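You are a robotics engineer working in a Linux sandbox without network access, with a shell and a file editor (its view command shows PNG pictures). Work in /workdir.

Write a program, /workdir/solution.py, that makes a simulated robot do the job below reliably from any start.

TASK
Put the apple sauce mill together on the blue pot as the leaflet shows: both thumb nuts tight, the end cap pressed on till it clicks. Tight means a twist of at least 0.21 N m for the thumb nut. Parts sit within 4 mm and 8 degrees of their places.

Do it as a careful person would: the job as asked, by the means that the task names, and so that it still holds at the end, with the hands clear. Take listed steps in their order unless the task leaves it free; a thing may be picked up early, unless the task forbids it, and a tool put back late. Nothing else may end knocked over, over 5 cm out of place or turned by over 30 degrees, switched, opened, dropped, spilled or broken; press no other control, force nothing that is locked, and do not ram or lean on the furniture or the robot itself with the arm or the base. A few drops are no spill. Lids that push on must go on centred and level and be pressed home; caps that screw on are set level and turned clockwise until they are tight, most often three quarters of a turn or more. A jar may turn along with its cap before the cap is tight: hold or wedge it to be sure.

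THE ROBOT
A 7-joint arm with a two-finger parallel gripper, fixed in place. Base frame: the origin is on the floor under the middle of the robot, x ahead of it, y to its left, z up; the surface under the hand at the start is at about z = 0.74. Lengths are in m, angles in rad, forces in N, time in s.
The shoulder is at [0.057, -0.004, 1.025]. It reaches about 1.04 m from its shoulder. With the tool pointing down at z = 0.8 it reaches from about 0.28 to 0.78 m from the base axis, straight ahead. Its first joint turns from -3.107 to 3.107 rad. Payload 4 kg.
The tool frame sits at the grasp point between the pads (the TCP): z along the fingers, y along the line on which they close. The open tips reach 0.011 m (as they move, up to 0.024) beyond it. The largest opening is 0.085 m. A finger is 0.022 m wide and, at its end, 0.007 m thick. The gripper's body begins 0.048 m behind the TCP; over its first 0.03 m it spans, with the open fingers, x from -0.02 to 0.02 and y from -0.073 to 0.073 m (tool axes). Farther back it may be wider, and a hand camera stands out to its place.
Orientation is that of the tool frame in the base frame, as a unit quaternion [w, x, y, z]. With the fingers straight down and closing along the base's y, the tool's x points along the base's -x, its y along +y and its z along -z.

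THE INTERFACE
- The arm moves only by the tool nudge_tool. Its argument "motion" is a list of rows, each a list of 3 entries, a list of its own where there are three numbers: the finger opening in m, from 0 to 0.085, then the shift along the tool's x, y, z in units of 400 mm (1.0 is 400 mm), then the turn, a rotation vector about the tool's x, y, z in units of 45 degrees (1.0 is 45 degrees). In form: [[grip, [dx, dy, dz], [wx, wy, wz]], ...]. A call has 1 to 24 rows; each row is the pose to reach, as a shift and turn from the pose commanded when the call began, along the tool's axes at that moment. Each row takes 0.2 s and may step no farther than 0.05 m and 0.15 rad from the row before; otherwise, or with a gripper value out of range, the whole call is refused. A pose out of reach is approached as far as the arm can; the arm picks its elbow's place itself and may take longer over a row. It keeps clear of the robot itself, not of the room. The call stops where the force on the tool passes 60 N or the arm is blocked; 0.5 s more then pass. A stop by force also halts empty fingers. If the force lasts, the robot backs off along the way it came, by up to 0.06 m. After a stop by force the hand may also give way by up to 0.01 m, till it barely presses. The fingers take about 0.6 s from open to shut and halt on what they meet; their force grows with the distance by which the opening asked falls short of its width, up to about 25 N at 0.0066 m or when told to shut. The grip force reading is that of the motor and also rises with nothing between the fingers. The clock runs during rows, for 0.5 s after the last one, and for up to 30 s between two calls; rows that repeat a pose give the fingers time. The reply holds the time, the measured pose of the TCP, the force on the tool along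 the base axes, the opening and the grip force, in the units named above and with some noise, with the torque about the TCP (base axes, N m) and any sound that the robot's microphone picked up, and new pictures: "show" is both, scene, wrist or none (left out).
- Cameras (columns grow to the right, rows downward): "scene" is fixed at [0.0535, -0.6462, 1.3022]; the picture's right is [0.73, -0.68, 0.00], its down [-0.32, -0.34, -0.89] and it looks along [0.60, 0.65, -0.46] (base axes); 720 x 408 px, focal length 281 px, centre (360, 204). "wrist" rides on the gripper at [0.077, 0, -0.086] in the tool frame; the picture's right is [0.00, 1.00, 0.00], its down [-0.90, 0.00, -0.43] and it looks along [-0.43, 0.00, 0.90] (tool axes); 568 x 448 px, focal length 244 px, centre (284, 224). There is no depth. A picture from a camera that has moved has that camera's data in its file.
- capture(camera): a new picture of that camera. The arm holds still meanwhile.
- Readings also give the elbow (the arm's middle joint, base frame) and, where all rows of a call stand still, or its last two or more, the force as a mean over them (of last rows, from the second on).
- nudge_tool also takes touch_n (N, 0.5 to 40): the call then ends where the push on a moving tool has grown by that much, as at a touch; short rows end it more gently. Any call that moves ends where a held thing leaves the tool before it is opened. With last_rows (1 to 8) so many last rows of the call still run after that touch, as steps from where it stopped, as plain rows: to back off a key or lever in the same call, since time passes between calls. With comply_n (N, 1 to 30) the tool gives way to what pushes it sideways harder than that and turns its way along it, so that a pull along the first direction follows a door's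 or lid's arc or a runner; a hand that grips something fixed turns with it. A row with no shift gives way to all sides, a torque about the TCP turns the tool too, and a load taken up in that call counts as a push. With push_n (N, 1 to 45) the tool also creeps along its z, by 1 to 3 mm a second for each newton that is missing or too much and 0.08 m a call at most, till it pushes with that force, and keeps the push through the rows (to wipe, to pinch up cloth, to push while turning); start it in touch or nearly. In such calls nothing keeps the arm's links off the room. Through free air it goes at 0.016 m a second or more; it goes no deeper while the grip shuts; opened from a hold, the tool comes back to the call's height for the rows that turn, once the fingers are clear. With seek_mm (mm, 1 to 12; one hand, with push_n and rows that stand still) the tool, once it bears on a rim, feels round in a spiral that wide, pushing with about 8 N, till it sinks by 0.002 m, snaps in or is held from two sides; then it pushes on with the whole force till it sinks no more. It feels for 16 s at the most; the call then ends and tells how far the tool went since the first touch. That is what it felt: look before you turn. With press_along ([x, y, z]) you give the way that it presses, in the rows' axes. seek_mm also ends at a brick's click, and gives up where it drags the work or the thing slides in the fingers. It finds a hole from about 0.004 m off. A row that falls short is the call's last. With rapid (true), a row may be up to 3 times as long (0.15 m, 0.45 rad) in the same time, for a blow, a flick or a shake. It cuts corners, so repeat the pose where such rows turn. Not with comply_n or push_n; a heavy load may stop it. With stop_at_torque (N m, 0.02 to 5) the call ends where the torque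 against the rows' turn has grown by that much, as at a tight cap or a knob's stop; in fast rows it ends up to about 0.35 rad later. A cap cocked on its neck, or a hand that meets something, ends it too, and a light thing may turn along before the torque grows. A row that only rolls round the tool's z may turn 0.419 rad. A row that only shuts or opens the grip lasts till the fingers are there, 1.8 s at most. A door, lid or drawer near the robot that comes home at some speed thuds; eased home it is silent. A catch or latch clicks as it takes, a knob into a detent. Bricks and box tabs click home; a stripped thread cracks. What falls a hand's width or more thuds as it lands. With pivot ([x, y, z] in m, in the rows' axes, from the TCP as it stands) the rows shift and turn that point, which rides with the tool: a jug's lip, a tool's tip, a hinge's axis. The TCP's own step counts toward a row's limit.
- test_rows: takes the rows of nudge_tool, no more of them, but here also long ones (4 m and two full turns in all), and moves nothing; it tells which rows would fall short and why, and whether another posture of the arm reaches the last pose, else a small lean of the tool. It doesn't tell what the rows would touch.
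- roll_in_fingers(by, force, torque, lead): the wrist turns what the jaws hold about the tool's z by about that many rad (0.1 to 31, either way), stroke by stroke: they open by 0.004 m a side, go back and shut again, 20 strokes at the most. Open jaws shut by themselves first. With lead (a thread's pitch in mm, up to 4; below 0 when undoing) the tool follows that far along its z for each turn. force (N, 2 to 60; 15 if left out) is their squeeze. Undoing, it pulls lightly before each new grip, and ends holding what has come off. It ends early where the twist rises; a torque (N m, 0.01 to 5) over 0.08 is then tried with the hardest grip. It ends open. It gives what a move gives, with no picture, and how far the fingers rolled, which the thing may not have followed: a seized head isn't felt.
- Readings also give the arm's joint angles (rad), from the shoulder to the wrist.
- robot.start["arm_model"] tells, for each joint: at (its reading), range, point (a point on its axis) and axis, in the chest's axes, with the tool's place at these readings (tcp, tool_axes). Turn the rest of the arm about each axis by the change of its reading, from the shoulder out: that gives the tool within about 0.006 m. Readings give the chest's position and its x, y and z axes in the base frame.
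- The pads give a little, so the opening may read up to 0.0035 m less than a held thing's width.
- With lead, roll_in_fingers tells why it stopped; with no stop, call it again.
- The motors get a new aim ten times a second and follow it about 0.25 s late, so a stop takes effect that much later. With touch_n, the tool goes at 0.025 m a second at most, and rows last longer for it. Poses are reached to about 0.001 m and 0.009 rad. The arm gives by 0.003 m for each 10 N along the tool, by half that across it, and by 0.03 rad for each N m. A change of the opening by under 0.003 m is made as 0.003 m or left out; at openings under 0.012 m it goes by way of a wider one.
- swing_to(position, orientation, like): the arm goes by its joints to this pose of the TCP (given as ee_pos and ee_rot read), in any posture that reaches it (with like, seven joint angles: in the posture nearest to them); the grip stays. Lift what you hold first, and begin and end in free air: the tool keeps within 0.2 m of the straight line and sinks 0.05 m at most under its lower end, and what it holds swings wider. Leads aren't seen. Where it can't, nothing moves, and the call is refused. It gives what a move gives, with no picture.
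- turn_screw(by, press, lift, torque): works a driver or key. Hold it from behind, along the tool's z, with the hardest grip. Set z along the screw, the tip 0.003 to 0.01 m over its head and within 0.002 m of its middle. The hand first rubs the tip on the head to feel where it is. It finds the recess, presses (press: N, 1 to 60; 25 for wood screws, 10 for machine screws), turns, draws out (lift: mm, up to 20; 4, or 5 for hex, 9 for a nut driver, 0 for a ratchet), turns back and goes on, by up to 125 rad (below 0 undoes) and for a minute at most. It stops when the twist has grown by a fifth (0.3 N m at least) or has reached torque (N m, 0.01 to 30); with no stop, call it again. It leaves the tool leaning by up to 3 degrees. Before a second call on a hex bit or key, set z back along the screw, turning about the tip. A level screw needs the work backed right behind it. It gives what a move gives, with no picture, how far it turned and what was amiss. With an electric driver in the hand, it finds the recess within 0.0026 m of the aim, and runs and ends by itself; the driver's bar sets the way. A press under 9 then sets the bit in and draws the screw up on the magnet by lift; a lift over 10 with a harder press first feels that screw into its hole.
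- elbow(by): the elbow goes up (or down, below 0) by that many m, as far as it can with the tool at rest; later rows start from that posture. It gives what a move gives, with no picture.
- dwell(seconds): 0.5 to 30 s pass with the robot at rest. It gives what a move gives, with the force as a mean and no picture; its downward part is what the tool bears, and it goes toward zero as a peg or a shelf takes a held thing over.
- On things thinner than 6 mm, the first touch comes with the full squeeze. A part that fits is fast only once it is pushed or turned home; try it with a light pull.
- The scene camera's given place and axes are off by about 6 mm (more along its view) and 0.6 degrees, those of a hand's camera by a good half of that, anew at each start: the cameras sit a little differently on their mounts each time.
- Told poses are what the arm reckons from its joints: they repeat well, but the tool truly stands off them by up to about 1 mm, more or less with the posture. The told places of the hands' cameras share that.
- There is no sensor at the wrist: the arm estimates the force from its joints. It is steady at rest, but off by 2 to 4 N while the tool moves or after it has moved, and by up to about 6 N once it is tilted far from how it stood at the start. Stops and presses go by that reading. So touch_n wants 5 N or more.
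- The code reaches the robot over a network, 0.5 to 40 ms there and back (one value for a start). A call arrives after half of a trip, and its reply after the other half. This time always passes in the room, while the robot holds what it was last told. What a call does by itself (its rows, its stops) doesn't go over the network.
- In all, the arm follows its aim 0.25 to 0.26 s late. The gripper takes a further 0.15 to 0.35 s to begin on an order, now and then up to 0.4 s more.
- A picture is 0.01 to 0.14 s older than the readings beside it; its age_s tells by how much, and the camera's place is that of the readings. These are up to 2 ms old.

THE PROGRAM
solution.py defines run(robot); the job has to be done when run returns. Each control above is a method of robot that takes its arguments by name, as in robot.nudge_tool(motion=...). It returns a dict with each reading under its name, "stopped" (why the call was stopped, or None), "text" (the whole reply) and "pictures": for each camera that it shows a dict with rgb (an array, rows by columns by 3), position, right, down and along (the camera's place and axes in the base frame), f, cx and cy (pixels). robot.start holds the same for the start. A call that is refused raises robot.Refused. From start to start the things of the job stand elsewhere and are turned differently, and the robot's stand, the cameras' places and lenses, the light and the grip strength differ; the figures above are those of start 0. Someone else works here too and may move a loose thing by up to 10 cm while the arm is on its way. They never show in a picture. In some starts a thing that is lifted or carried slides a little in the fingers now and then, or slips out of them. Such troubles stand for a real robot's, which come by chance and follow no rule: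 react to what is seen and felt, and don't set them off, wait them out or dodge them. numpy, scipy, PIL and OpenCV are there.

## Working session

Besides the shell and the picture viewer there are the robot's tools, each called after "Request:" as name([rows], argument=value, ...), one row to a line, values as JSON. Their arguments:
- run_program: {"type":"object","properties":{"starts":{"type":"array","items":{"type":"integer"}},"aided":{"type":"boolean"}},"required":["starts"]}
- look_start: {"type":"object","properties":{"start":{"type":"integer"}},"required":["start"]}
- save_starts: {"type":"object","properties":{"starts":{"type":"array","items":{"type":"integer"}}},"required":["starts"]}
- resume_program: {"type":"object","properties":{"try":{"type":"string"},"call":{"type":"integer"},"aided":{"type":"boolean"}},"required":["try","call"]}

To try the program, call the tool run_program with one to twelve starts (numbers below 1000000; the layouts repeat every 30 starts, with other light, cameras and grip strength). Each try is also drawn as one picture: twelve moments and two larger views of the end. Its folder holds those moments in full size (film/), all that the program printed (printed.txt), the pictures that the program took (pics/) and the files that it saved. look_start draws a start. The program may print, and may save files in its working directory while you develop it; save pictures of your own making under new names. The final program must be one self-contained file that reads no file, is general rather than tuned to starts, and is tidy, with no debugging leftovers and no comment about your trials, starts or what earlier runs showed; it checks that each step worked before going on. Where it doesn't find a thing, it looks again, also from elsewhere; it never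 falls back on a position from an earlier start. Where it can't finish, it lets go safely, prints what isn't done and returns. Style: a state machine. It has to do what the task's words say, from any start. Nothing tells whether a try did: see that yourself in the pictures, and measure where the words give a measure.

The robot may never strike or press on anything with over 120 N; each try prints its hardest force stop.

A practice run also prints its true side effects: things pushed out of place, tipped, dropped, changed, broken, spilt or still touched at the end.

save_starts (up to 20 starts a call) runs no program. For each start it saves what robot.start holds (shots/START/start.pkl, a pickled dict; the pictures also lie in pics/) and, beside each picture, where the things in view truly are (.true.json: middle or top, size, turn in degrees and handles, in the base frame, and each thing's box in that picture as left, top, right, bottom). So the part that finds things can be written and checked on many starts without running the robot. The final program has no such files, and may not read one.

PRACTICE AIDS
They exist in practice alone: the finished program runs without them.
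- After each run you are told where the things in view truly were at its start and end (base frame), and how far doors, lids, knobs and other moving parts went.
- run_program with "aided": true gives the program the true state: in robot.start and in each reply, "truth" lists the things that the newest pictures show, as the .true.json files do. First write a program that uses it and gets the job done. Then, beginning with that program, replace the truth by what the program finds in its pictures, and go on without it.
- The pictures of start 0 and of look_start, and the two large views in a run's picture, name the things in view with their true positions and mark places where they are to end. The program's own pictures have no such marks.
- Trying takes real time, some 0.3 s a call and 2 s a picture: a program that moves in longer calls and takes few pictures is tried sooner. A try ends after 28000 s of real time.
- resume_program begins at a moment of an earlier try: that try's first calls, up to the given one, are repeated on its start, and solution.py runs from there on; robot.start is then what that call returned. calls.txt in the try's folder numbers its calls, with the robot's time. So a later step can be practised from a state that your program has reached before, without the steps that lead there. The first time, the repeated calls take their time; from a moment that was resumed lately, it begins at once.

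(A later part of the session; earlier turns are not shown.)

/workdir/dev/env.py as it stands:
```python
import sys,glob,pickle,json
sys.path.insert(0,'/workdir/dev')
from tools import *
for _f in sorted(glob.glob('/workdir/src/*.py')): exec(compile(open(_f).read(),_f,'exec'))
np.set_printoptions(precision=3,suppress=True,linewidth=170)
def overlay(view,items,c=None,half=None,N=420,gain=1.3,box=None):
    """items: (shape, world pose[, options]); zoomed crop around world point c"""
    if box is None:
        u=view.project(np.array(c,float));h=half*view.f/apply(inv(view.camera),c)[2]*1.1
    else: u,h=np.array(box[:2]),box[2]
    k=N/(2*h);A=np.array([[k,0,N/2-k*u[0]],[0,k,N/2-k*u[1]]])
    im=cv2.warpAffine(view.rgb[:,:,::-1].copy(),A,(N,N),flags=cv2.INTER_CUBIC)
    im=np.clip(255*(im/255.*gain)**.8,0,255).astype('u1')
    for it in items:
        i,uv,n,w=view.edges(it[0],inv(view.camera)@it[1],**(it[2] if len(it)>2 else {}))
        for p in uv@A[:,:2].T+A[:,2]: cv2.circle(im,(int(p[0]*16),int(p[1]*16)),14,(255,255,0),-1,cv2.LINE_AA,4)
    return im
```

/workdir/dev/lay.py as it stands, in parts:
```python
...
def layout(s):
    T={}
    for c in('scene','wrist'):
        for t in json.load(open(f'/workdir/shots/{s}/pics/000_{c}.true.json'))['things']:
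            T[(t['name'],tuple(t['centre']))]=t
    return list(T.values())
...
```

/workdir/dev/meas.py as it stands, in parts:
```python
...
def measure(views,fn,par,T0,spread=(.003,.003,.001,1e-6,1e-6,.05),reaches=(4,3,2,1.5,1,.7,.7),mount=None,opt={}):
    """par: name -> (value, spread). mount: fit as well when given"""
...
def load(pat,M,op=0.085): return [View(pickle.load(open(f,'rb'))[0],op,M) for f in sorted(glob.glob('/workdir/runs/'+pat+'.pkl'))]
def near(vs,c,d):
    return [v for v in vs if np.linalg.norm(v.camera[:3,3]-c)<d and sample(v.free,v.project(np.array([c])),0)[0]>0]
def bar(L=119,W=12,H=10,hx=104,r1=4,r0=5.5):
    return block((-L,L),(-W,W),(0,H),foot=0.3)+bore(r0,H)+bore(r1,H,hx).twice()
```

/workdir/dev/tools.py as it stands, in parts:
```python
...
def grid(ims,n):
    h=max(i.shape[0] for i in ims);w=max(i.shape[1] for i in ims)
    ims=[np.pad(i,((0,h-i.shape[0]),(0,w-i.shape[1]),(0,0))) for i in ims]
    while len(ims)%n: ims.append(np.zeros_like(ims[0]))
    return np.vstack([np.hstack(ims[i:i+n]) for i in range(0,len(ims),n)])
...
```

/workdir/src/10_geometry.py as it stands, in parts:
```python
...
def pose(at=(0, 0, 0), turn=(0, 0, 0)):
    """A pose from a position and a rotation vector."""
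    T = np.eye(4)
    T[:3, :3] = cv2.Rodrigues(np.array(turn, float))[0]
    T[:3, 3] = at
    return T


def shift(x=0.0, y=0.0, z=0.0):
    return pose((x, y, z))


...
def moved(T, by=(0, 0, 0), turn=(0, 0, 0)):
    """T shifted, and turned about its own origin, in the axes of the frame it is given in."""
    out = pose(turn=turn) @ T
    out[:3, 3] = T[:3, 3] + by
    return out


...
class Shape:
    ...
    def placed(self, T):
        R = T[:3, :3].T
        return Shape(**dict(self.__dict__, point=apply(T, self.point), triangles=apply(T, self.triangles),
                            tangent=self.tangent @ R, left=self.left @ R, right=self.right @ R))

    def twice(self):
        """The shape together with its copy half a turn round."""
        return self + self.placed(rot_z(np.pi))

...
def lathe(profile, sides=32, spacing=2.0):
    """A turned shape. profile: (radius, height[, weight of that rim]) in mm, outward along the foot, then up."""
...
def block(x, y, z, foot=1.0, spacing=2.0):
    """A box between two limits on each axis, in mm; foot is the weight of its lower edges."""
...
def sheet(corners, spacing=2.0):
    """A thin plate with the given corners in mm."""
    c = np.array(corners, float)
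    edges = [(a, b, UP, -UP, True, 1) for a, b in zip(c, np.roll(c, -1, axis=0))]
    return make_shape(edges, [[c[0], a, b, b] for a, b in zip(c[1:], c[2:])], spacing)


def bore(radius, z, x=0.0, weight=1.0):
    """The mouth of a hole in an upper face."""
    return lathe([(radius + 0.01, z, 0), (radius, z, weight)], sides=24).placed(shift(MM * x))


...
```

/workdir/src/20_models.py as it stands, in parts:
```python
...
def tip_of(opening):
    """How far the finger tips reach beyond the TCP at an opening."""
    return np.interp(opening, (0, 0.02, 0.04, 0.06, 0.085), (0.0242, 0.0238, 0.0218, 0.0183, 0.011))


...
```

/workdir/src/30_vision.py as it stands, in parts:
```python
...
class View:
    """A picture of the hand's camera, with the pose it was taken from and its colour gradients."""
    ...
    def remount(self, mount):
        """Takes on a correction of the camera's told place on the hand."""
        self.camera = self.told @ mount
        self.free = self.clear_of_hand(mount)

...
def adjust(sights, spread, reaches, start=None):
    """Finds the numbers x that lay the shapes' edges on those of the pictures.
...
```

```bash
cd /workdir; cat > dev/c1.py <<'E'
exec(open('dev/meas.py').read())
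from lay import layout
B=bar(119,12,10,104,3.6,5.5)
def loadv(pat,M,usetool=False):
    out=[]
    for f in sorted(glob.glob('/workdir/runs/'+pat+'.pkl')):
        pc,p,R,_=pickle.load(open(f,'rb'));v=View(pc,0.085,M)
        if usetool:
            T=np.eye(4);T[:3,:3]=R;T[:3,3]=p;v.told=T@CAMERA;v.remount(M)
        out.append(v)
    return out
Ms={}
for st in (0,5,8,26):
    t=[t for t in layout(st) if t['name']=='bridge bar'][0];T0=pose(t['centre'][:2]+[.74],(0,0,np.radians(t['yaw'])))
    print('=====',st,t['centre'],t['yaw'])
    for pat,ut in(('roll*',0),('[rt]*',1),('[rt]*',0)):
        vs=loadv(f'009_start{st}/{pat}',np.eye(4),ut)
        s,T,M=measure(vs,lambda W:bar(119,W,10,104,3.6,5.5),dict(W=(12,.3)),T0,mount=np.eye(4),reaches=(8,6,4,3,2,1.5,1,.7,.7))
    Ms[st]=M
    out=[]
    for v in vs:
        x,sh,sd=adjust(lambda x:[(v,s,inv(v.camera)@moved(T,[x[0],x[1],0],[0,0,x[2]]),{})],[.003,.003,.02],(2,1,.7))
        out.append(x*1e3)
    print(np.array(out).T.round(1))
pickle.dump(Ms,open('dev/Ms.pkl','wb'))
E
python3 dev/c1.py
```

```text
===== 0 [0.461, 0.048, 0.745] 173.0
share 0.80 at [460.893  48.361 740.452] yaw 172.84 lean 0.00 W=12.04(0.02)
  mount [ 1.635 -1.581  3.027] [-5.101  1.239 -0.772] [0.507 0.494 0.861 1.278 2.725 5.319]
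share 0.82 at [460.059  47.343 740.053] yaw 172.75 lean 0.00 W=12.02(0.01)
  mount [ 1.67  -2.281  3.418] [-5.477  0.888  1.092] [0.087 0.146 0.098 0.62  0.412 0.482]
share 0.83 at [460.842  48.417 740.047] yaw 172.85 lean 0.00 W=12.02(0.01)
  mount [ 1.843 -1.801  3.471] [-5.595  0.337 -0.909] [0.085 0.143 0.095 0.609 0.404 0.502]
[[ 0.1  0.1 -0.  -0.2  0.   0.5 -0.4  0.6 -0.1 -0.2  0.2 -0.  -0.   0.  -0.1 -0. ]
 [ 0.1 -0.1 -0.  -0.1 -0.  -0.3 -0.   0.4  0.1  0.1  0.2 -0.2  0.1 -0.2  0.1 -0. ]
 [ 0.1 -0.5 -0.6 -0.5  0.5 -0.1  0.3 -1.6  0.6  0.9  0.1  0.  -0.2  0.4 -0.6  0.2]]
===== 5 [0.508, 0.167, 0.745] 71.0
share 0.82 at [507.272 166.922 740.54 ] yaw 70.80 lean 0.00 W=11.84(0.02)
  mount [-0.691 -1.056  5.832] [1.668 2.433 0.243] [0.504 0.493 0.862 1.355 2.729 5.323]
share 0.82 at [507.629 167.457 739.214] yaw 70.88 lean 0.00 W=11.86(0.01)
  mount [-0.21  -3.263  6.342] [-4.356  1.045 -2.693] [0.129 0.115 0.099 0.492 0.6   0.535]
share 0.83 at [507.313 167.    739.062] yaw 71.02 lean 0.00 W=11.87(0.01)
  mount [-0.011 -2.795  6.77 ] [-3.743 -0.378 -4.944] [0.125 0.108 0.097 0.461 0.586 0.553]
[[-0.   0.4 -0.1 -0.   0.1 -0.3  0.   0.  -0.2 -0.1  0.1 -0.  -0.1  0.1  0.1 -0. ]
 [-0.1 -0.1  0.3 -0.   0.  -0.8  0.3 -0.  -0.5 -0.5  0.   0.1  0.2 -0.1  0.   0. ]
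 [-0.3 -1.1  0.  -1.7  2.5  0.7  0.4  1.  -0.2 -0.  -0.  -3.8  0.3  0.4 -2.3  0.8]]
===== 8 [0.486, 0.045, 0.745] -89.0
share 0.81 at [486.     46.152 739.544] yaw -89.75 lean 0.00 W=11.89(0.02)
  mount [ 2.25  -0.839 -4.957] [-2.309 -1.962 -2.165] [0.563 0.512 0.865 1.397 2.855 5.334]
share 0.82 at [486.352  45.326 739.541] yaw -89.31 lean 0.00 W=11.95(0.01)
  mount [ 1.722 -1.925 -5.2  ] [-4.999  0.473 -9.762] [0.151 0.111 0.098 0.454 0.681 0.551]
share 0.82 at [485.982  46.085 739.1  ] yaw -89.28 lean 0.00 W=11.93(0.01)
  mount [ 1.511 -1.485 -4.57 ] [-3.862  1.743 -9.606] [0.162 0.111 0.094 0.459 0.727 0.583]
[[-0.1  0.1  0.1  0.  -0.1 -0.1 -0.1 -0.1  0.   0.1 -0.   0.2 -0.1  0.2 -0.3 -0.1]
 [ 0.2 -0.  -0.1  0.2 -0.1  0.2 -0.  -0.  -0.1 -0.1 -0.3  0.3  0.1 -0.2 -0.1  0. ]
 [ 0.8 -0.5  0.3 -0.4 -1.4  0.4 -0.2  0.7 -0.2 -0.4  1.  -0.2 -0.1  0.2 -1.1  0.7]]
===== 26 [0.357, 0.128, 0.745] 57.0
share 0.90 at [356.18  127.45  740.778] yaw 56.84 lean 0.00 W=11.99(0.02)
  mount [-0.635 -2.113  6.177] [1.136 3.623 1.958] [0.499 0.482 0.859 1.214 2.709 5.345]
share 0.89 at [356.954 127.967 739.666] yaw 56.97 lean 0.00 W=11.98(0.01)
  mount [-0.671 -3.326  7.081] [-0.214  3.972 -1.162] [0.102 0.11  0.091 0.48  0.485 0.473]
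share 0.90 at [356.179 127.424 739.34 ] yaw 56.90 lean 0.00 W=11.98(0.01)
  mount [-0.406 -3.193  7.715] [-0.508  2.523  0.65 ] [0.097 0.105 0.093 0.456 0.462 0.452]
[[ 0.1  0.3 -0.2 -0.  -0.1 -0.1 -0.1  0.2  0.2  0.1 -0.1 -0.  -0.1  0.  -0.  -0. ]
 [ 0.1  0.  -0.1 -0.1  0.1  0.1 -0.1 -0.1  0.2 -0.2 -0.1  0.  -0.1  0.   0.2  0. ]
 [-0.8 -1.1 -0.4 -0.2  0.2  0.9  0.1 -0.8  0.4  0.1 -0.2 -0.2 -0.1  0.3 -0.9 -0. ]]
```

```bash
cd /workdir; cat > dev/c2.py <<'E'
exec(open('dev/meas.py').read())
Ms=pickle.load(open('dev/Ms.pkl','rb'))
W={0:[0.0851,0.06,0.0399,0.0201,0],5:[0.0851,0.0604,0.0403,0.0205,0],8:[0.0853,0.0601,0.04,0.02,0],26:[0.0852,0.0605,0.0404,0.0204,0]}
ims=[]
for i in (0,1,2,3):
  for st in Ms:
    w=W[st][i]
    v=load(f'009_start{st}/f{i}',Ms[st],w)[0];v.camera=CAMERA@Ms[st]
    def pads(x1,x0,tip,g,th,L):
        h=w*500+g
        return block((x0,x1),(h,h+th),(tip-L,tip))+block((x0,x1),(-h-th,-h),(tip-L,tip))
    print(i,st,end=' ')
    s,T=measure([v],pads,dict(x1=(11,.01),x0=(-11,.5),tip=(tip_of(w)*1e3-3,3),g=(0,.5),th=(7,1),L=(37.5,2)),np.eye(4),spread=(.002,.002,1e-6,1e-6,1e-6,1e-6),opt=dict(masked=False),reaches=(5,3,2,1.5,1,.7,.7))
    if st in(0,5) and i in(0,2): ims.append(overlay(v,[(s,T,dict(masked=False))],box=(160 if i==0 else 225,300,55),gain=2))
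cv2.imwrite('pics/a.png',grid(ims,4))
E
python3 dev/c2.py
```

```text
0 0 share 0.68 at [2.917 0.413 0.   ] yaw -0.00 lean 0.00 x1=11.00(0.01) x0=-12.58(0.24) tip=9.03(0.87) g=-0.67(0.39) th=4.86(0.08) L=38.43(0.42)
0 5 share 0.68 at [2.295 0.033 0.   ] yaw -0.00 lean 0.00 x1=11.00(0.01) x0=-12.00(0.24) tip=9.90(0.84) g=-0.42(0.40) th=5.18(0.08) L=38.08(0.39)
0 8 share 0.62 at [2.528 0.218 0.   ] yaw -0.00 lean 0.00 x1=11.00(0.01) x0=-12.20(0.25) tip=9.76(0.94) g=-0.52(0.39) th=5.16(0.09) L=38.42(0.41)
0 26 share 0.72 at [2.466 0.116 0.   ] yaw -0.00 lean 0.00 x1=11.00(0.01) x0=-12.46(0.24) tip=9.71(0.83) g=-0.67(0.39) th=4.91(0.07) L=38.30(0.39)
1 0 share 0.61 at [0.178 0.345 0.   ] yaw 0.00 lean 0.00 x1=11.00(0.01) x0=-10.73(0.28) tip=17.46(1.14) g=-0.12(0.34) th=6.53(0.11) L=39.52(0.53)
1 5 share 0.67 at [3.593 0.032 0.   ] yaw -0.00 lean 0.00 x1=11.00(0.01) x0=-12.29(0.28) tip=16.59(1.09) g=-0.66(0.33) th=5.11(0.09) L=38.35(0.49)
1 8 share 0.53 at [-0.702  0.157  0.   ] yaw -0.00 lean 0.00 x1=11.00(0.01) x0=-10.53(0.30) tip=16.10(1.21) g=0.21(0.34) th=6.78(0.12) L=36.92(0.53)
1 26 share 0.61 at [-0.462  0.135  0.   ] yaw 0.00 lean 0.00 x1=11.00(0.01) x0=-10.62(0.28) tip=18.50(1.10) g=-0.23(0.34) th=6.61(0.11) L=39.58(0.51)
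2 0 share 0.60 at [-0.254  0.299 -0.   ] yaw -0.00 lean 0.00 x1=11.00(0.01) x0=-10.85(0.33) tip=18.59(1.36) g=0.15(0.27) th=6.56(0.12) L=37.68(0.57)
2 5 share 0.60 at [-1.103  0.023  0.   ] yaw -0.00 lean 0.00 x1=11.00(0.01) x0=-10.32(0.33) tip=20.22(1.33) g=0.23(0.27) th=6.84(0.12) L=38.14(0.60)
2 8 share 0.59 at [-0.463  0.158  0.   ] yaw -0.00 lean 0.00 x1=11.00(0.01) x0=-10.62(0.34) tip=19.27(1.44) g=0.25(0.26) th=6.63(0.13) L=37.68(0.60)
2 26 share 0.60 at [-0.859  0.131  0.   ] yaw -0.00 lean 0.00 x1=11.00(0.01) x0=-10.69(0.33) tip=19.56(1.32) g=0.01(0.27) th=6.64(0.12) L=38.07(0.58)
3 0 share 0.74 at [-1.1    0.276  0.   ] yaw -0.00 lean 0.00 x1=11.00(0.01) x0=-10.96(0.35) tip=21.52(1.54) g=0.19(0.15) th=6.65(0.12) L=34.18(0.57)
3 5 share 0.62 at [-1.8   0.02  0.  ] yaw -0.00 lean 0.00 x1=11.00(0.01) x0=-10.48(0.42) tip=23.04(1.66) g=0.20(0.17) th=6.88(0.14) L=35.40(0.74)
3 8 share 0.67 at [-1.307  0.127  0.   ] yaw -0.00 lean 0.00 x1=11.00(0.01) x0=-10.65(0.35) tip=22.53(1.64) g=0.35(0.15) th=6.75(0.13) L=34.33(0.62)
3 26 share 0.65 at [-1.395  0.14   0.   ] yaw 0.00 lean 0.00 x1=11.00(0.01) x0=-10.87(0.35) tip=22.04(1.50) g=0.10(0.16) th=6.69(0.12) L=34.23(0.57)
```

View /workdir/pics/a.png

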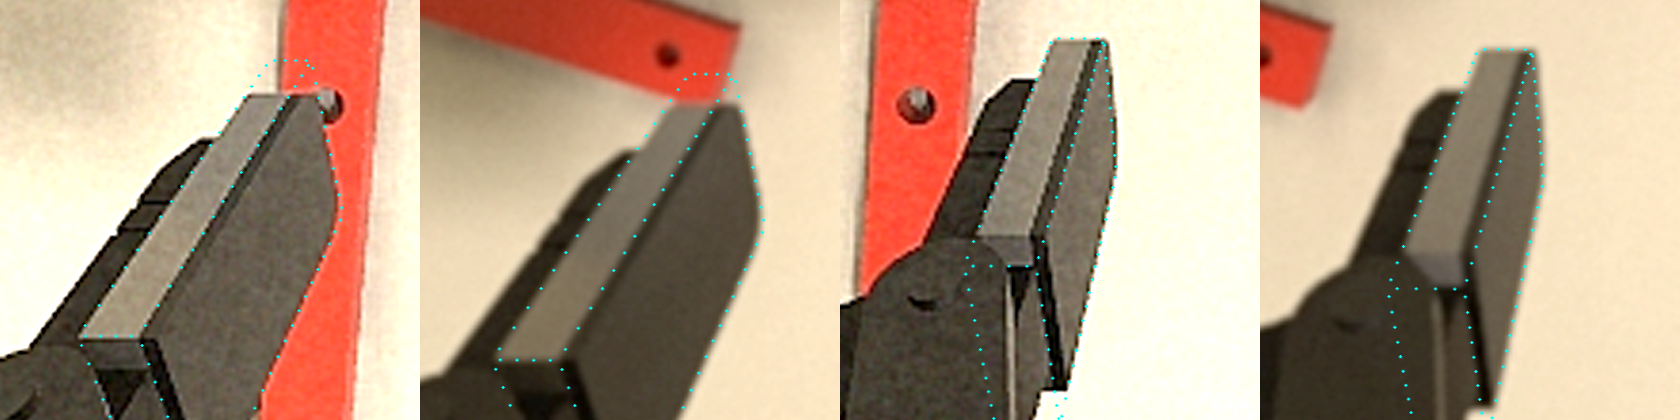

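```bash
cd /workdir
cat > dev/m1.py <<'E'
exec(open('dev/meas.py').read())
M=pickle.load(open('dev/Ms.pkl','rb'))[0]
A=load('007*/*',M)
def P(x,y,a=0): return pose((x,y,.74),(0,0,np.radians(a)))
ims=[]
def do(name,fn,par,T0,h,half,d=.3,n=3,**k):
    c=T0[:3,3]+[0,0,h];vs=near(A,c,d);print(name,len(vs),end=' ')
    s,T=measure(vs,fn,par,T0,**k)
    vs.sort(key=lambda v:np.linalg.norm(v.camera[:3,3]-c))
    ims.extend(overlay(v,[(s,T)],c,half) for v in vs[:n])
def pot(R,H,w,lw,lx,lz,lt,pr,pz,sr,sx,top):
    lug=block((R,lx),(-lw,lw),(lz-lt,lz),foot=.3)+lathe([(pr,lz),(pr,pz),(sr,pz),(sr,top-1,0),(sr-1,top),(0,top)]).placed(shift(sx*MM))
    return lathe([(R,0,.3),(R,H),(R-w,H),(R-w,8,0),(0,8)],64)+lug.twice()
do('pot',pot,dict(R=(78,1),H=(90,3),w=(4,1),lw=(16,2),lx=(119,.5),lz=(84,3),lt=(8,2),pr=(7,1),pz=(121,3),sr=(3,.5),sx=(104,.5),top=(147,.5)),P(.744,.126,5),.1,.1,d=.4,n=4,reaches=(8,6,4,3,2,1.5,1,.7,.7))
def hopper(R,H,w,ew,ex,hx,hr,r1,r2,z1,z2):
    ear=sheet([(np.sqrt(R*R-ew*ew),-ew,H),(ex,-ew,H),(ex,ew,H),(np.sqrt(R*R-ew*ew),ew,H)])+bore(hr,H,hx)
    return lathe([(r1+2,0,0),(R,H),(R-w,H),(r1,z1),(r1,z2),(r2,z2),(r2,0,0)],64)+ear.twice()
do('hopper',hopper,dict(R=(87,1),H=(66,.5),w=(2,1),ew=(13,2),ex=(119,.5),hx=(104,.5),hr=(4,1),r1=(53,2),r2=(45,2),z1=(8,2),z2=(2,1)),P(.753,.446,169),.04,.11,d=.4,n=4,reaches=(8,6,4,3,2,1.5,1,.7,.7))
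cv2.imwrite('pics/a.png',grid(ims,4))
E
python3 dev/m1.py
```

```text
pot 9 share 0.62 at [744.546 126.399 739.261] yaw 5.00 lean 0.00 R=73.29(0.03) H=80.75(0.27) w=0.05(0.04) lw=17.24(0.06) lx=119.64(0.07) lz=76.12(0.28) lt=4.86(0.27) pr=7.49(0.03) pz=122.58(0.28) sr=2.91(0.04) sx=104.23(0.06) top=147.34(0.29)
hopper 5 share 0.65 at [753.685 445.7   739.856] yaw 168.67 lean 0.00 R=84.53(0.04) H=65.69(0.35) w=0.02(0.05) ew=13.37(0.11) ex=119.01(0.15) hx=103.98(0.27) hr=4.11(0.23) r1=51.84(0.11) r2=43.00(0.09) z1=8.98(0.79) z2=2.49(0.44)
```

View /workdir/pics/a.png

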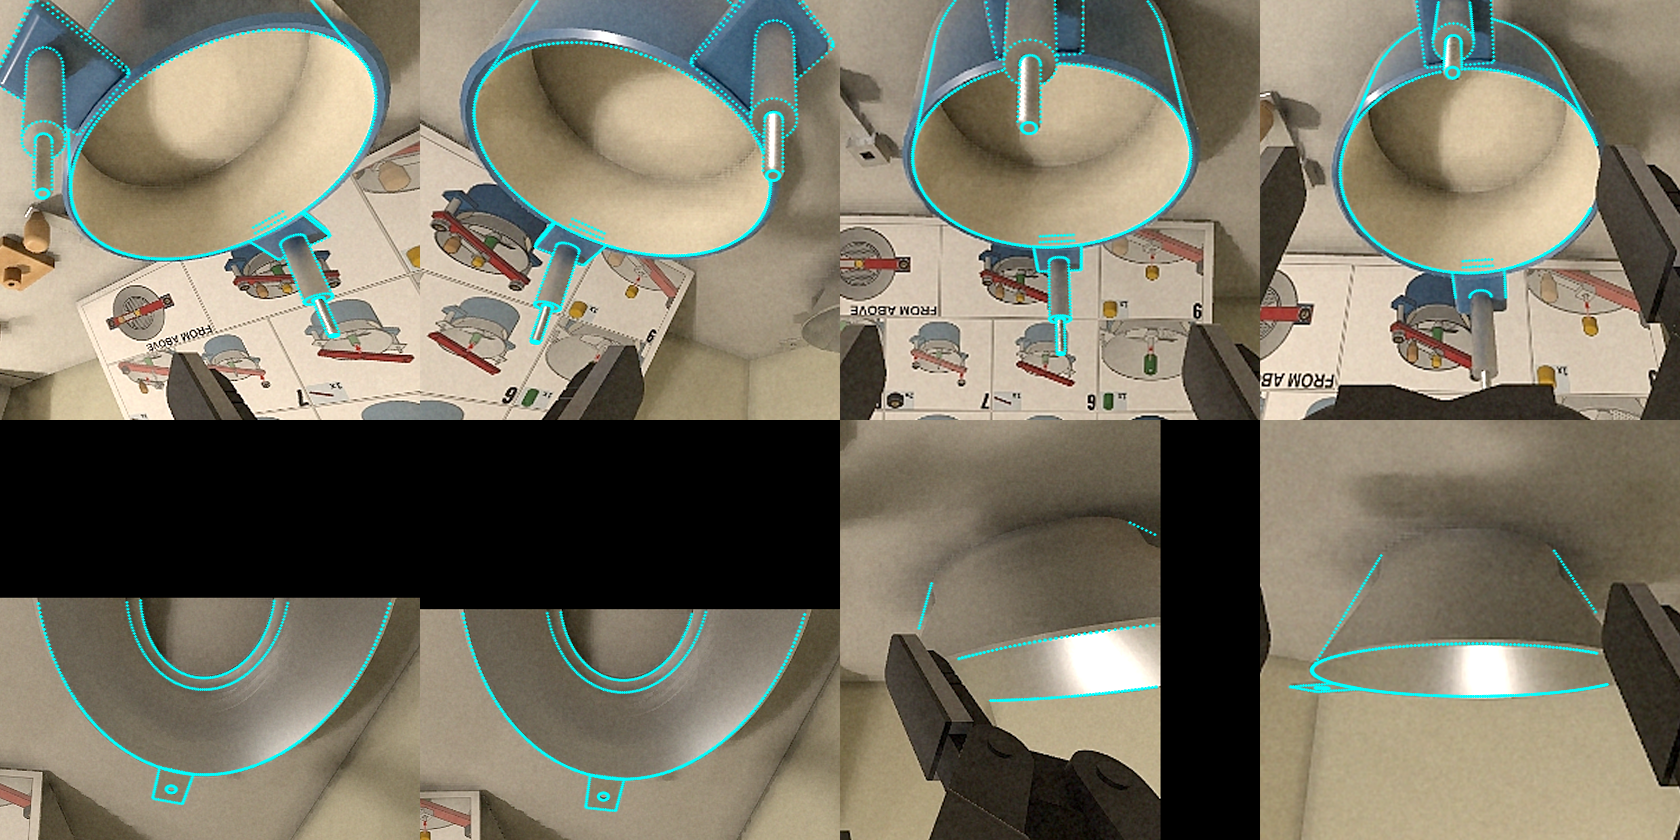

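```bash
cd /workdir; python3 - <<'E'
s=open('dev/m1.py').read()
open('dev/m0.py','w').write(s[:s.index('def pot(')])
E
cat > dev/m2.py <<'E'
exec(open('dev/m0.py').read())
r=(3,2,1.5,1,.7,.7)
def disc(R,t,r2,hr,H,c,b): return lathe([(R,0,.3),(R,t),(hr,t),(hr,H),(c,H),(b,H-1),(b,8,0),(0,8)],48)+bore(r2,t)
do('disc',disc,dict(R=(51,.3),t=(3,1),r2=(47,1),hr=(10,.5),H=(20,.3),c=(4.7,.5),b=(3.5,.5)),P(.523,-.247),.01,.055,d=.2,n=1,reaches=r)
def sleeve(R,H,c,b): return lathe([(R,0),(R,H),(c,H),(b,H-1),(b,0,0)])
do('sleeve',sleeve,dict(R=(10.5,.5),H=(30,.3),c=(6.5,.5),b=(5.5,.5)),P(.642,.282),.015,.022,d=.2,n=1,reaches=r)
def nut(R,H,z0,a,b): return lathe([(8,0,0),(8,z0,0),(R,z0),(R,H),(a,H),(b,H),(b,2,0)])+bore(a,H)
do('nut',nut,dict(R=(14,.5),H=(18,.3),z0=(4,2),a=(6.5,.5),b=(3.3,.5)),P(.437,.259),.009,.022,d=.2,n=1,reaches=r)
def cap(R,H,f): return lathe([(R,0),(R,H-f),(R-f*.134,H-f*.5),(R-f*.5,H-f*.134),(R-f,H),(0,H)])
do('cap',cap,dict(R=(10,.5),H=(16,.3),f=(2.5,1)),P(.708,-.21),.008,.018,d=.2,n=1,reaches=r)
def crank(h,H,s,aw,at,L,kx,kr,kH,f,k0):
    sq=sheet([(-s,-s,H),(s,-s,H),(s,s,H),(-s,s,H)])
    return block((-h,h),(-h,h),(0,H),foot=.3)+sq+block((h,L),(-aw,aw),(0,at),foot=.3)+lathe([(k0,at),(kr,at+12),(kr,kH-f),(kr-f*.134,kH-f*.5),(kr-f*.5,kH-f*.134),(kr-f,kH),(0,kH)]).placed(shift(kx*MM))
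do('crank',crank,dict(h=(11,1),H=(12,2),s=(4.5,.5),aw=(8,1),at=(6,2),L=(72,3),kx=(64,2),kr=(12,.5),kH=(42,.5),f=(5,1),k0=(7,1)),P(.768,-.014,-168)@shift(-.032),.015,.07,d=.25,n=2,reaches=(6,4)+r)
def rotor(cr,c0,c1,r,z1,s,z2,pr,H,ax,ay,az,bx,by,bz,cx,cy,cz,dx,dy,dz,ex,ey,ez):
    bl=sheet([(ax,ay,az),(bx,by,bz),(cx,cy,cz),(dx,dy,dz),(ex,ey,ez)])
    return lathe([(0,c0),(cr,c0),(cr,c1),(r,c1),(r,z1),(0,z1)])+block((-s,s),(-s,s),(z1,z2))+lathe([(pr,z2),(pr,H-1,0),(pr-1,H),(0,H)])+bl.twice()
do('rotor',rotor,dict(cr=(11,.5),c0=(17,3),c1=(27,3),r=(5,.3),z1=(70,3),s=(4,.3),z2=(83,3),pr=(3,.3),H=(95,.3),
  ax=(11,2),ay=(-5,3),az=(8,6),bx=(41,2),by=(-23,2),bz=(2,6),cx=(47,2),cy=(0,3),cz=(8,6),dx=(41,2),dy=(23,2),dz=(16,6),ex=(11,2),ey=(5,3),ez=(16,6)),P(.557,-.052,-170),.045,.06,d=.25,n=2,reaches=(8,6,4)+r)
cv2.imwrite('pics/a.png',grid(ims,4))
E
python3 dev/m2.py
```

```text
disc 3 share 0.64 at [ 522.867 -246.574  739.724] yaw -0.32 lean 0.00 R=50.82(0.03) t=3.16(0.28) r2=47.01(0.03) hr=9.97(0.04) H=19.95(0.27) c=4.70(0.50) b=3.00(0.10)
sleeve 4 share 0.74 at [642.388 282.121 739.784] yaw -0.14 lean 0.00 R=10.47(0.03) H=30.09(0.12) c=6.44(0.06) b=5.47(0.05)
nut 4 share 0.49 at [438.108 259.228 739.829] yaw 0.29 lean 0.00 R=13.69(0.06) H=17.97(0.28) z0=4.72(0.39) a=6.29(0.05) b=3.19(0.07)
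cap 3 share 0.77 at [ 707.922 -209.086  740.003] yaw 0.17 lean 0.00 R=9.49(0.07) H=15.96(0.26) f=2.71(0.50)
crank 3 share 0.55 at [799.069  -6.723 739.586] yaw -168.23 lean 0.00 h=11.05(0.07) H=12.75(0.36) s=4.32(0.13) aw=7.27(0.06) at=5.81(0.33) L=72.60(0.24) kx=63.46(0.20) kr=11.94(0.04) kH=41.84(0.37) f=4.91(0.51) k0=7.29(0.15)
rotor 5 share 0.67 at [557.264 -51.202 740.603] yaw -170.60 lean 0.00 cr=12.55(0.04) c0=26.42(0.40) c1=26.48(0.38) r=4.97(0.04) z1=72.51(0.40) s=3.56(0.05) z2=83.39(0.44) pr=2.86(0.08) H=94.85(0.28) ax=12.20(0.28) ay=-7.97(0.28) az=17.15(0.51) bx=40.49(0.41) by=-24.25(0.61) bz=1.86(0.50) cx=47.08(0.13) cy=0.29(0.75) cz=14.43(0.49) dx=39.90(0.37) dy=24.37(0.58) dz=25.49(0.40) ex=10.23(0.28) ey=7.24(0.23) ez=25.33(0.41)
```

View /workdir/pics/a.png

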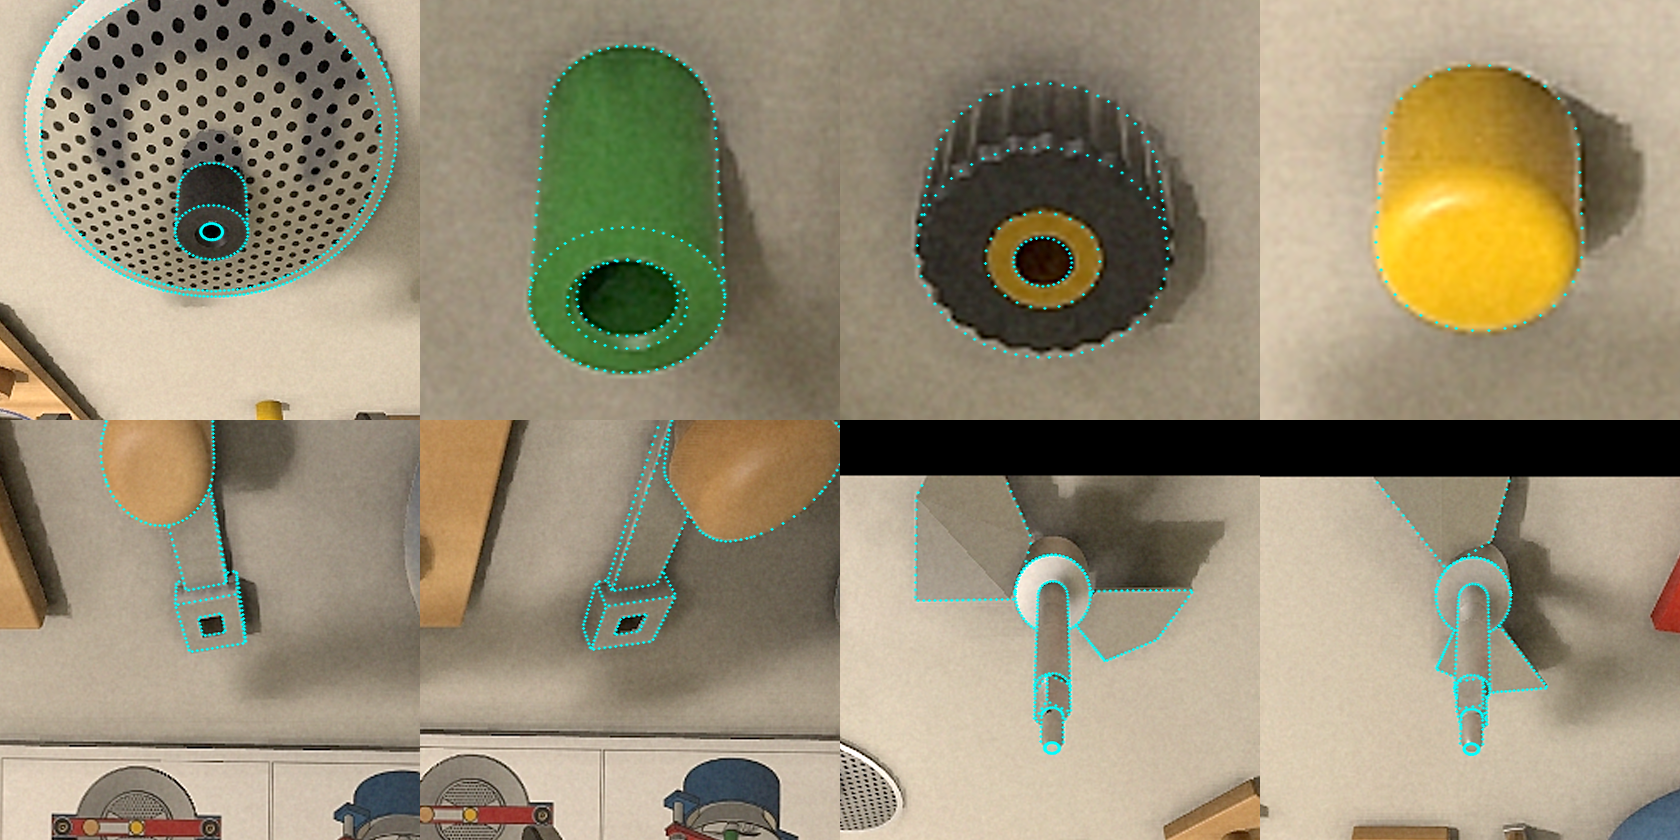

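```bash
cd /workdir
python3 - <<'E'
exec(open('dev/env.py').read())
for n in [f'roll{i}' for i in range(6)]+[f'tr{i}' for i in range(6)]+[f'ti{i}' for i in range(4)]+['f0','f4']:
    pc,p,R,t=pickle.load(open(f'runs/009_start0/{n}.pkl','rb'))
    print(n,p,[(x['centre'],x['tilt']) for x in t if 'mill rotor'==x['name']])
E
```

```text
roll0 [0.462 0.048 0.87 ] [([0.557, -0.052, 0.787], 0)]
roll1 [0.462 0.048 0.87 ] [([0.557, -0.052, 0.787], 0)]
roll2 [0.462 0.048 0.87 ] [([0.557, -0.052, 0.787], 0)]
roll3 [0.462 0.048 0.87 ] [([0.557, -0.052, 0.787], 0)]
roll4 [0.462 0.048 0.87 ] [([0.557, -0.052, 0.787], 0)]
roll5 [0.462 0.048 0.87 ] [([0.557, -0.052, 0.787], 0)]
tr0 [0.512 0.048 0.87 ] [([0.557, -0.052, 0.787], 0)]
tr1 [0.462 0.108 0.871] [([0.557, -0.052, 0.787], 0)]
tr2 [0.402 0.048 0.87 ] [([0.557, -0.052, 0.787], 0)]
tr3 [ 0.462 -0.012  0.871] [([0.557, -0.052, 0.787], 0)]
tr4 [0.462 0.048 0.95 ] [([0.557, -0.052, 0.787], 0)]
tr5 [0.462 0.048 0.8  ] [([0.557, -0.052, 0.787], 0)]
ti0 [0.406 0.041 0.862] [([0.557, -0.052, 0.787], 0)]
ti1 [0.513 0.054 0.866] [([0.557, -0.052, 0.787], 0)]
ti2 [ 0.465 -0.008  0.863] [([0.557, -0.052, 0.787], 0)]
ti3 [0.46  0.098 0.865] [([0.557, -0.052, 0.787], 0)]
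f0 [ 0.501 -0.05   0.901] [([0.542, -0.145, 0.781], 32)]
f4 [ 0.501 -0.05   0.901] [([0.542, -0.145, 0.781], 32)]
```

```bash
cd /workdir && ls -la . src dev runs
```

```text
.:
total 76
drwxr-xr-x  8 agent agent  4096 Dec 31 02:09 .
drwxr-xr-x 22 root  root   4096 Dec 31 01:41 ..
drwxr-xr-x  2 agent agent  4096 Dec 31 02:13 dev
drwxr-xr-x  2 agent agent  4096 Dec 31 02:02 pics
drwxr-xr-x 14 agent agent  4096 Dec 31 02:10 runs
drwxr-xr-x 32 agent agent  4096 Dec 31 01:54 shots
-rw-r--r--  1 agent agent  3737 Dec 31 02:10 solution.py
drwxr-xr-x  2 agent agent  4096 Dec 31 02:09 src
drwxr-xr-x  3 agent agent  4096 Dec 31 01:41 start0
-rw-r--r--  1 agent agent   664 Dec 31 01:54 tab.py
-rw-r--r--  1 agent agent 30538 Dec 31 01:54 tab.txt

dev:
total 80
drwxr-xr-x 2 agent agent 4096 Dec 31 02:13 .
drwxr-xr-x 8 agent agent 4096 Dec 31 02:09 ..
-rw-r--r-- 1 agent agent  278 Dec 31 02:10 M0.pkl
-rw-r--r-- 1 agent agent  770 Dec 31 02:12 Ms.pkl
-rw-r--r-- 1 agent agent 2340 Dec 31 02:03 ba.py
-rw-r--r-- 1 agent agent  941 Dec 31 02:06 ba2.py
-rw-r--r-- 1 agent agent 2890 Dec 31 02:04 base.py
-rw-r--r-- 1 agent agent 1069 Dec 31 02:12 c1.py
-rw-r--r-- 1 agent agent  869 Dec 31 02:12 c2.py
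-rw-r--r-- 1 agent agent  966 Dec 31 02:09 env.py
-rw-r--r-- 1 agent agent 1077 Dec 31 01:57 ex1.py
-rw-r--r-- 1 agent agent 1419 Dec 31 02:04 ex2.py
-rw-r--r-- 1 agent agent  847 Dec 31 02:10 ex3.py
-rw-r--r-- 1 agent agent  737 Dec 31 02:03 kin.py
-rw-r--r-- 1 agent agent 1621 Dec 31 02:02 lay.py
-rw-r--r-- 1 agent agent  421 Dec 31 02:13 m0.py
-rw-r--r-- 1 agent agent 1358 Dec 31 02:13 m1.py
-rw-r--r-- 1 agent agent 2026 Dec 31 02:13 m2.py
-rw-r--r-- 1 agent agent 1849 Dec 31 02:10 meas.py
-rw-r--r-- 1 agent agent 1538 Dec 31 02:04 tools.py

runs:
total 56
drwxr-xr-x 14 agent agent 4096 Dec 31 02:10 .
drwxr-xr-x  8 agent agent 4096 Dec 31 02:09 ..
drwxr-xr-x  3 agent agent 4096 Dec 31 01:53 002_start1
drwxr-xr-x  4 agent agent 4096 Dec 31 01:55 004_start0
drwxr-xr-x  4 agent agent 4096 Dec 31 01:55 005_start0
drwxr-xr-x  4 agent agent 4096 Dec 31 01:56 006_start0
drwxr-xr-x  4 agent agent 4096 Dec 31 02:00 007_start0
drwxr-xr-x  4 agent agent 4096 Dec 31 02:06 008_start0
drwxr-xr-x  4 agent agent 4096 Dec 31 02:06 008_start4
drwxr-xr-x  4 agent agent 4096 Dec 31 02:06 008_start5
drwxr-xr-x  4 agent agent 4096 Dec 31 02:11 009_start0
drwxr-xr-x  4 agent agent 4096 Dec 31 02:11 009_start26
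drwxr-xr-x  4 agent agent 4096 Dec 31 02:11 009_start5
drwxr-xr-x  4 agent agent 4096 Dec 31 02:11 009_start8

src:
total 28
drwxr-xr-x 2 agent agent 4096 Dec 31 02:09 .
drwxr-xr-x 8 agent agent 4096 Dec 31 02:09 ..
-rw-r--r-- 1 agent agent 6626 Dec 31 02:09 10_geometry.py
-rw-r--r-- 1 agent agent 1128 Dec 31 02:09 20_models.py
-rw-r--r-- 1 agent agent 6445 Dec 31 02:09 30_vision.py
```

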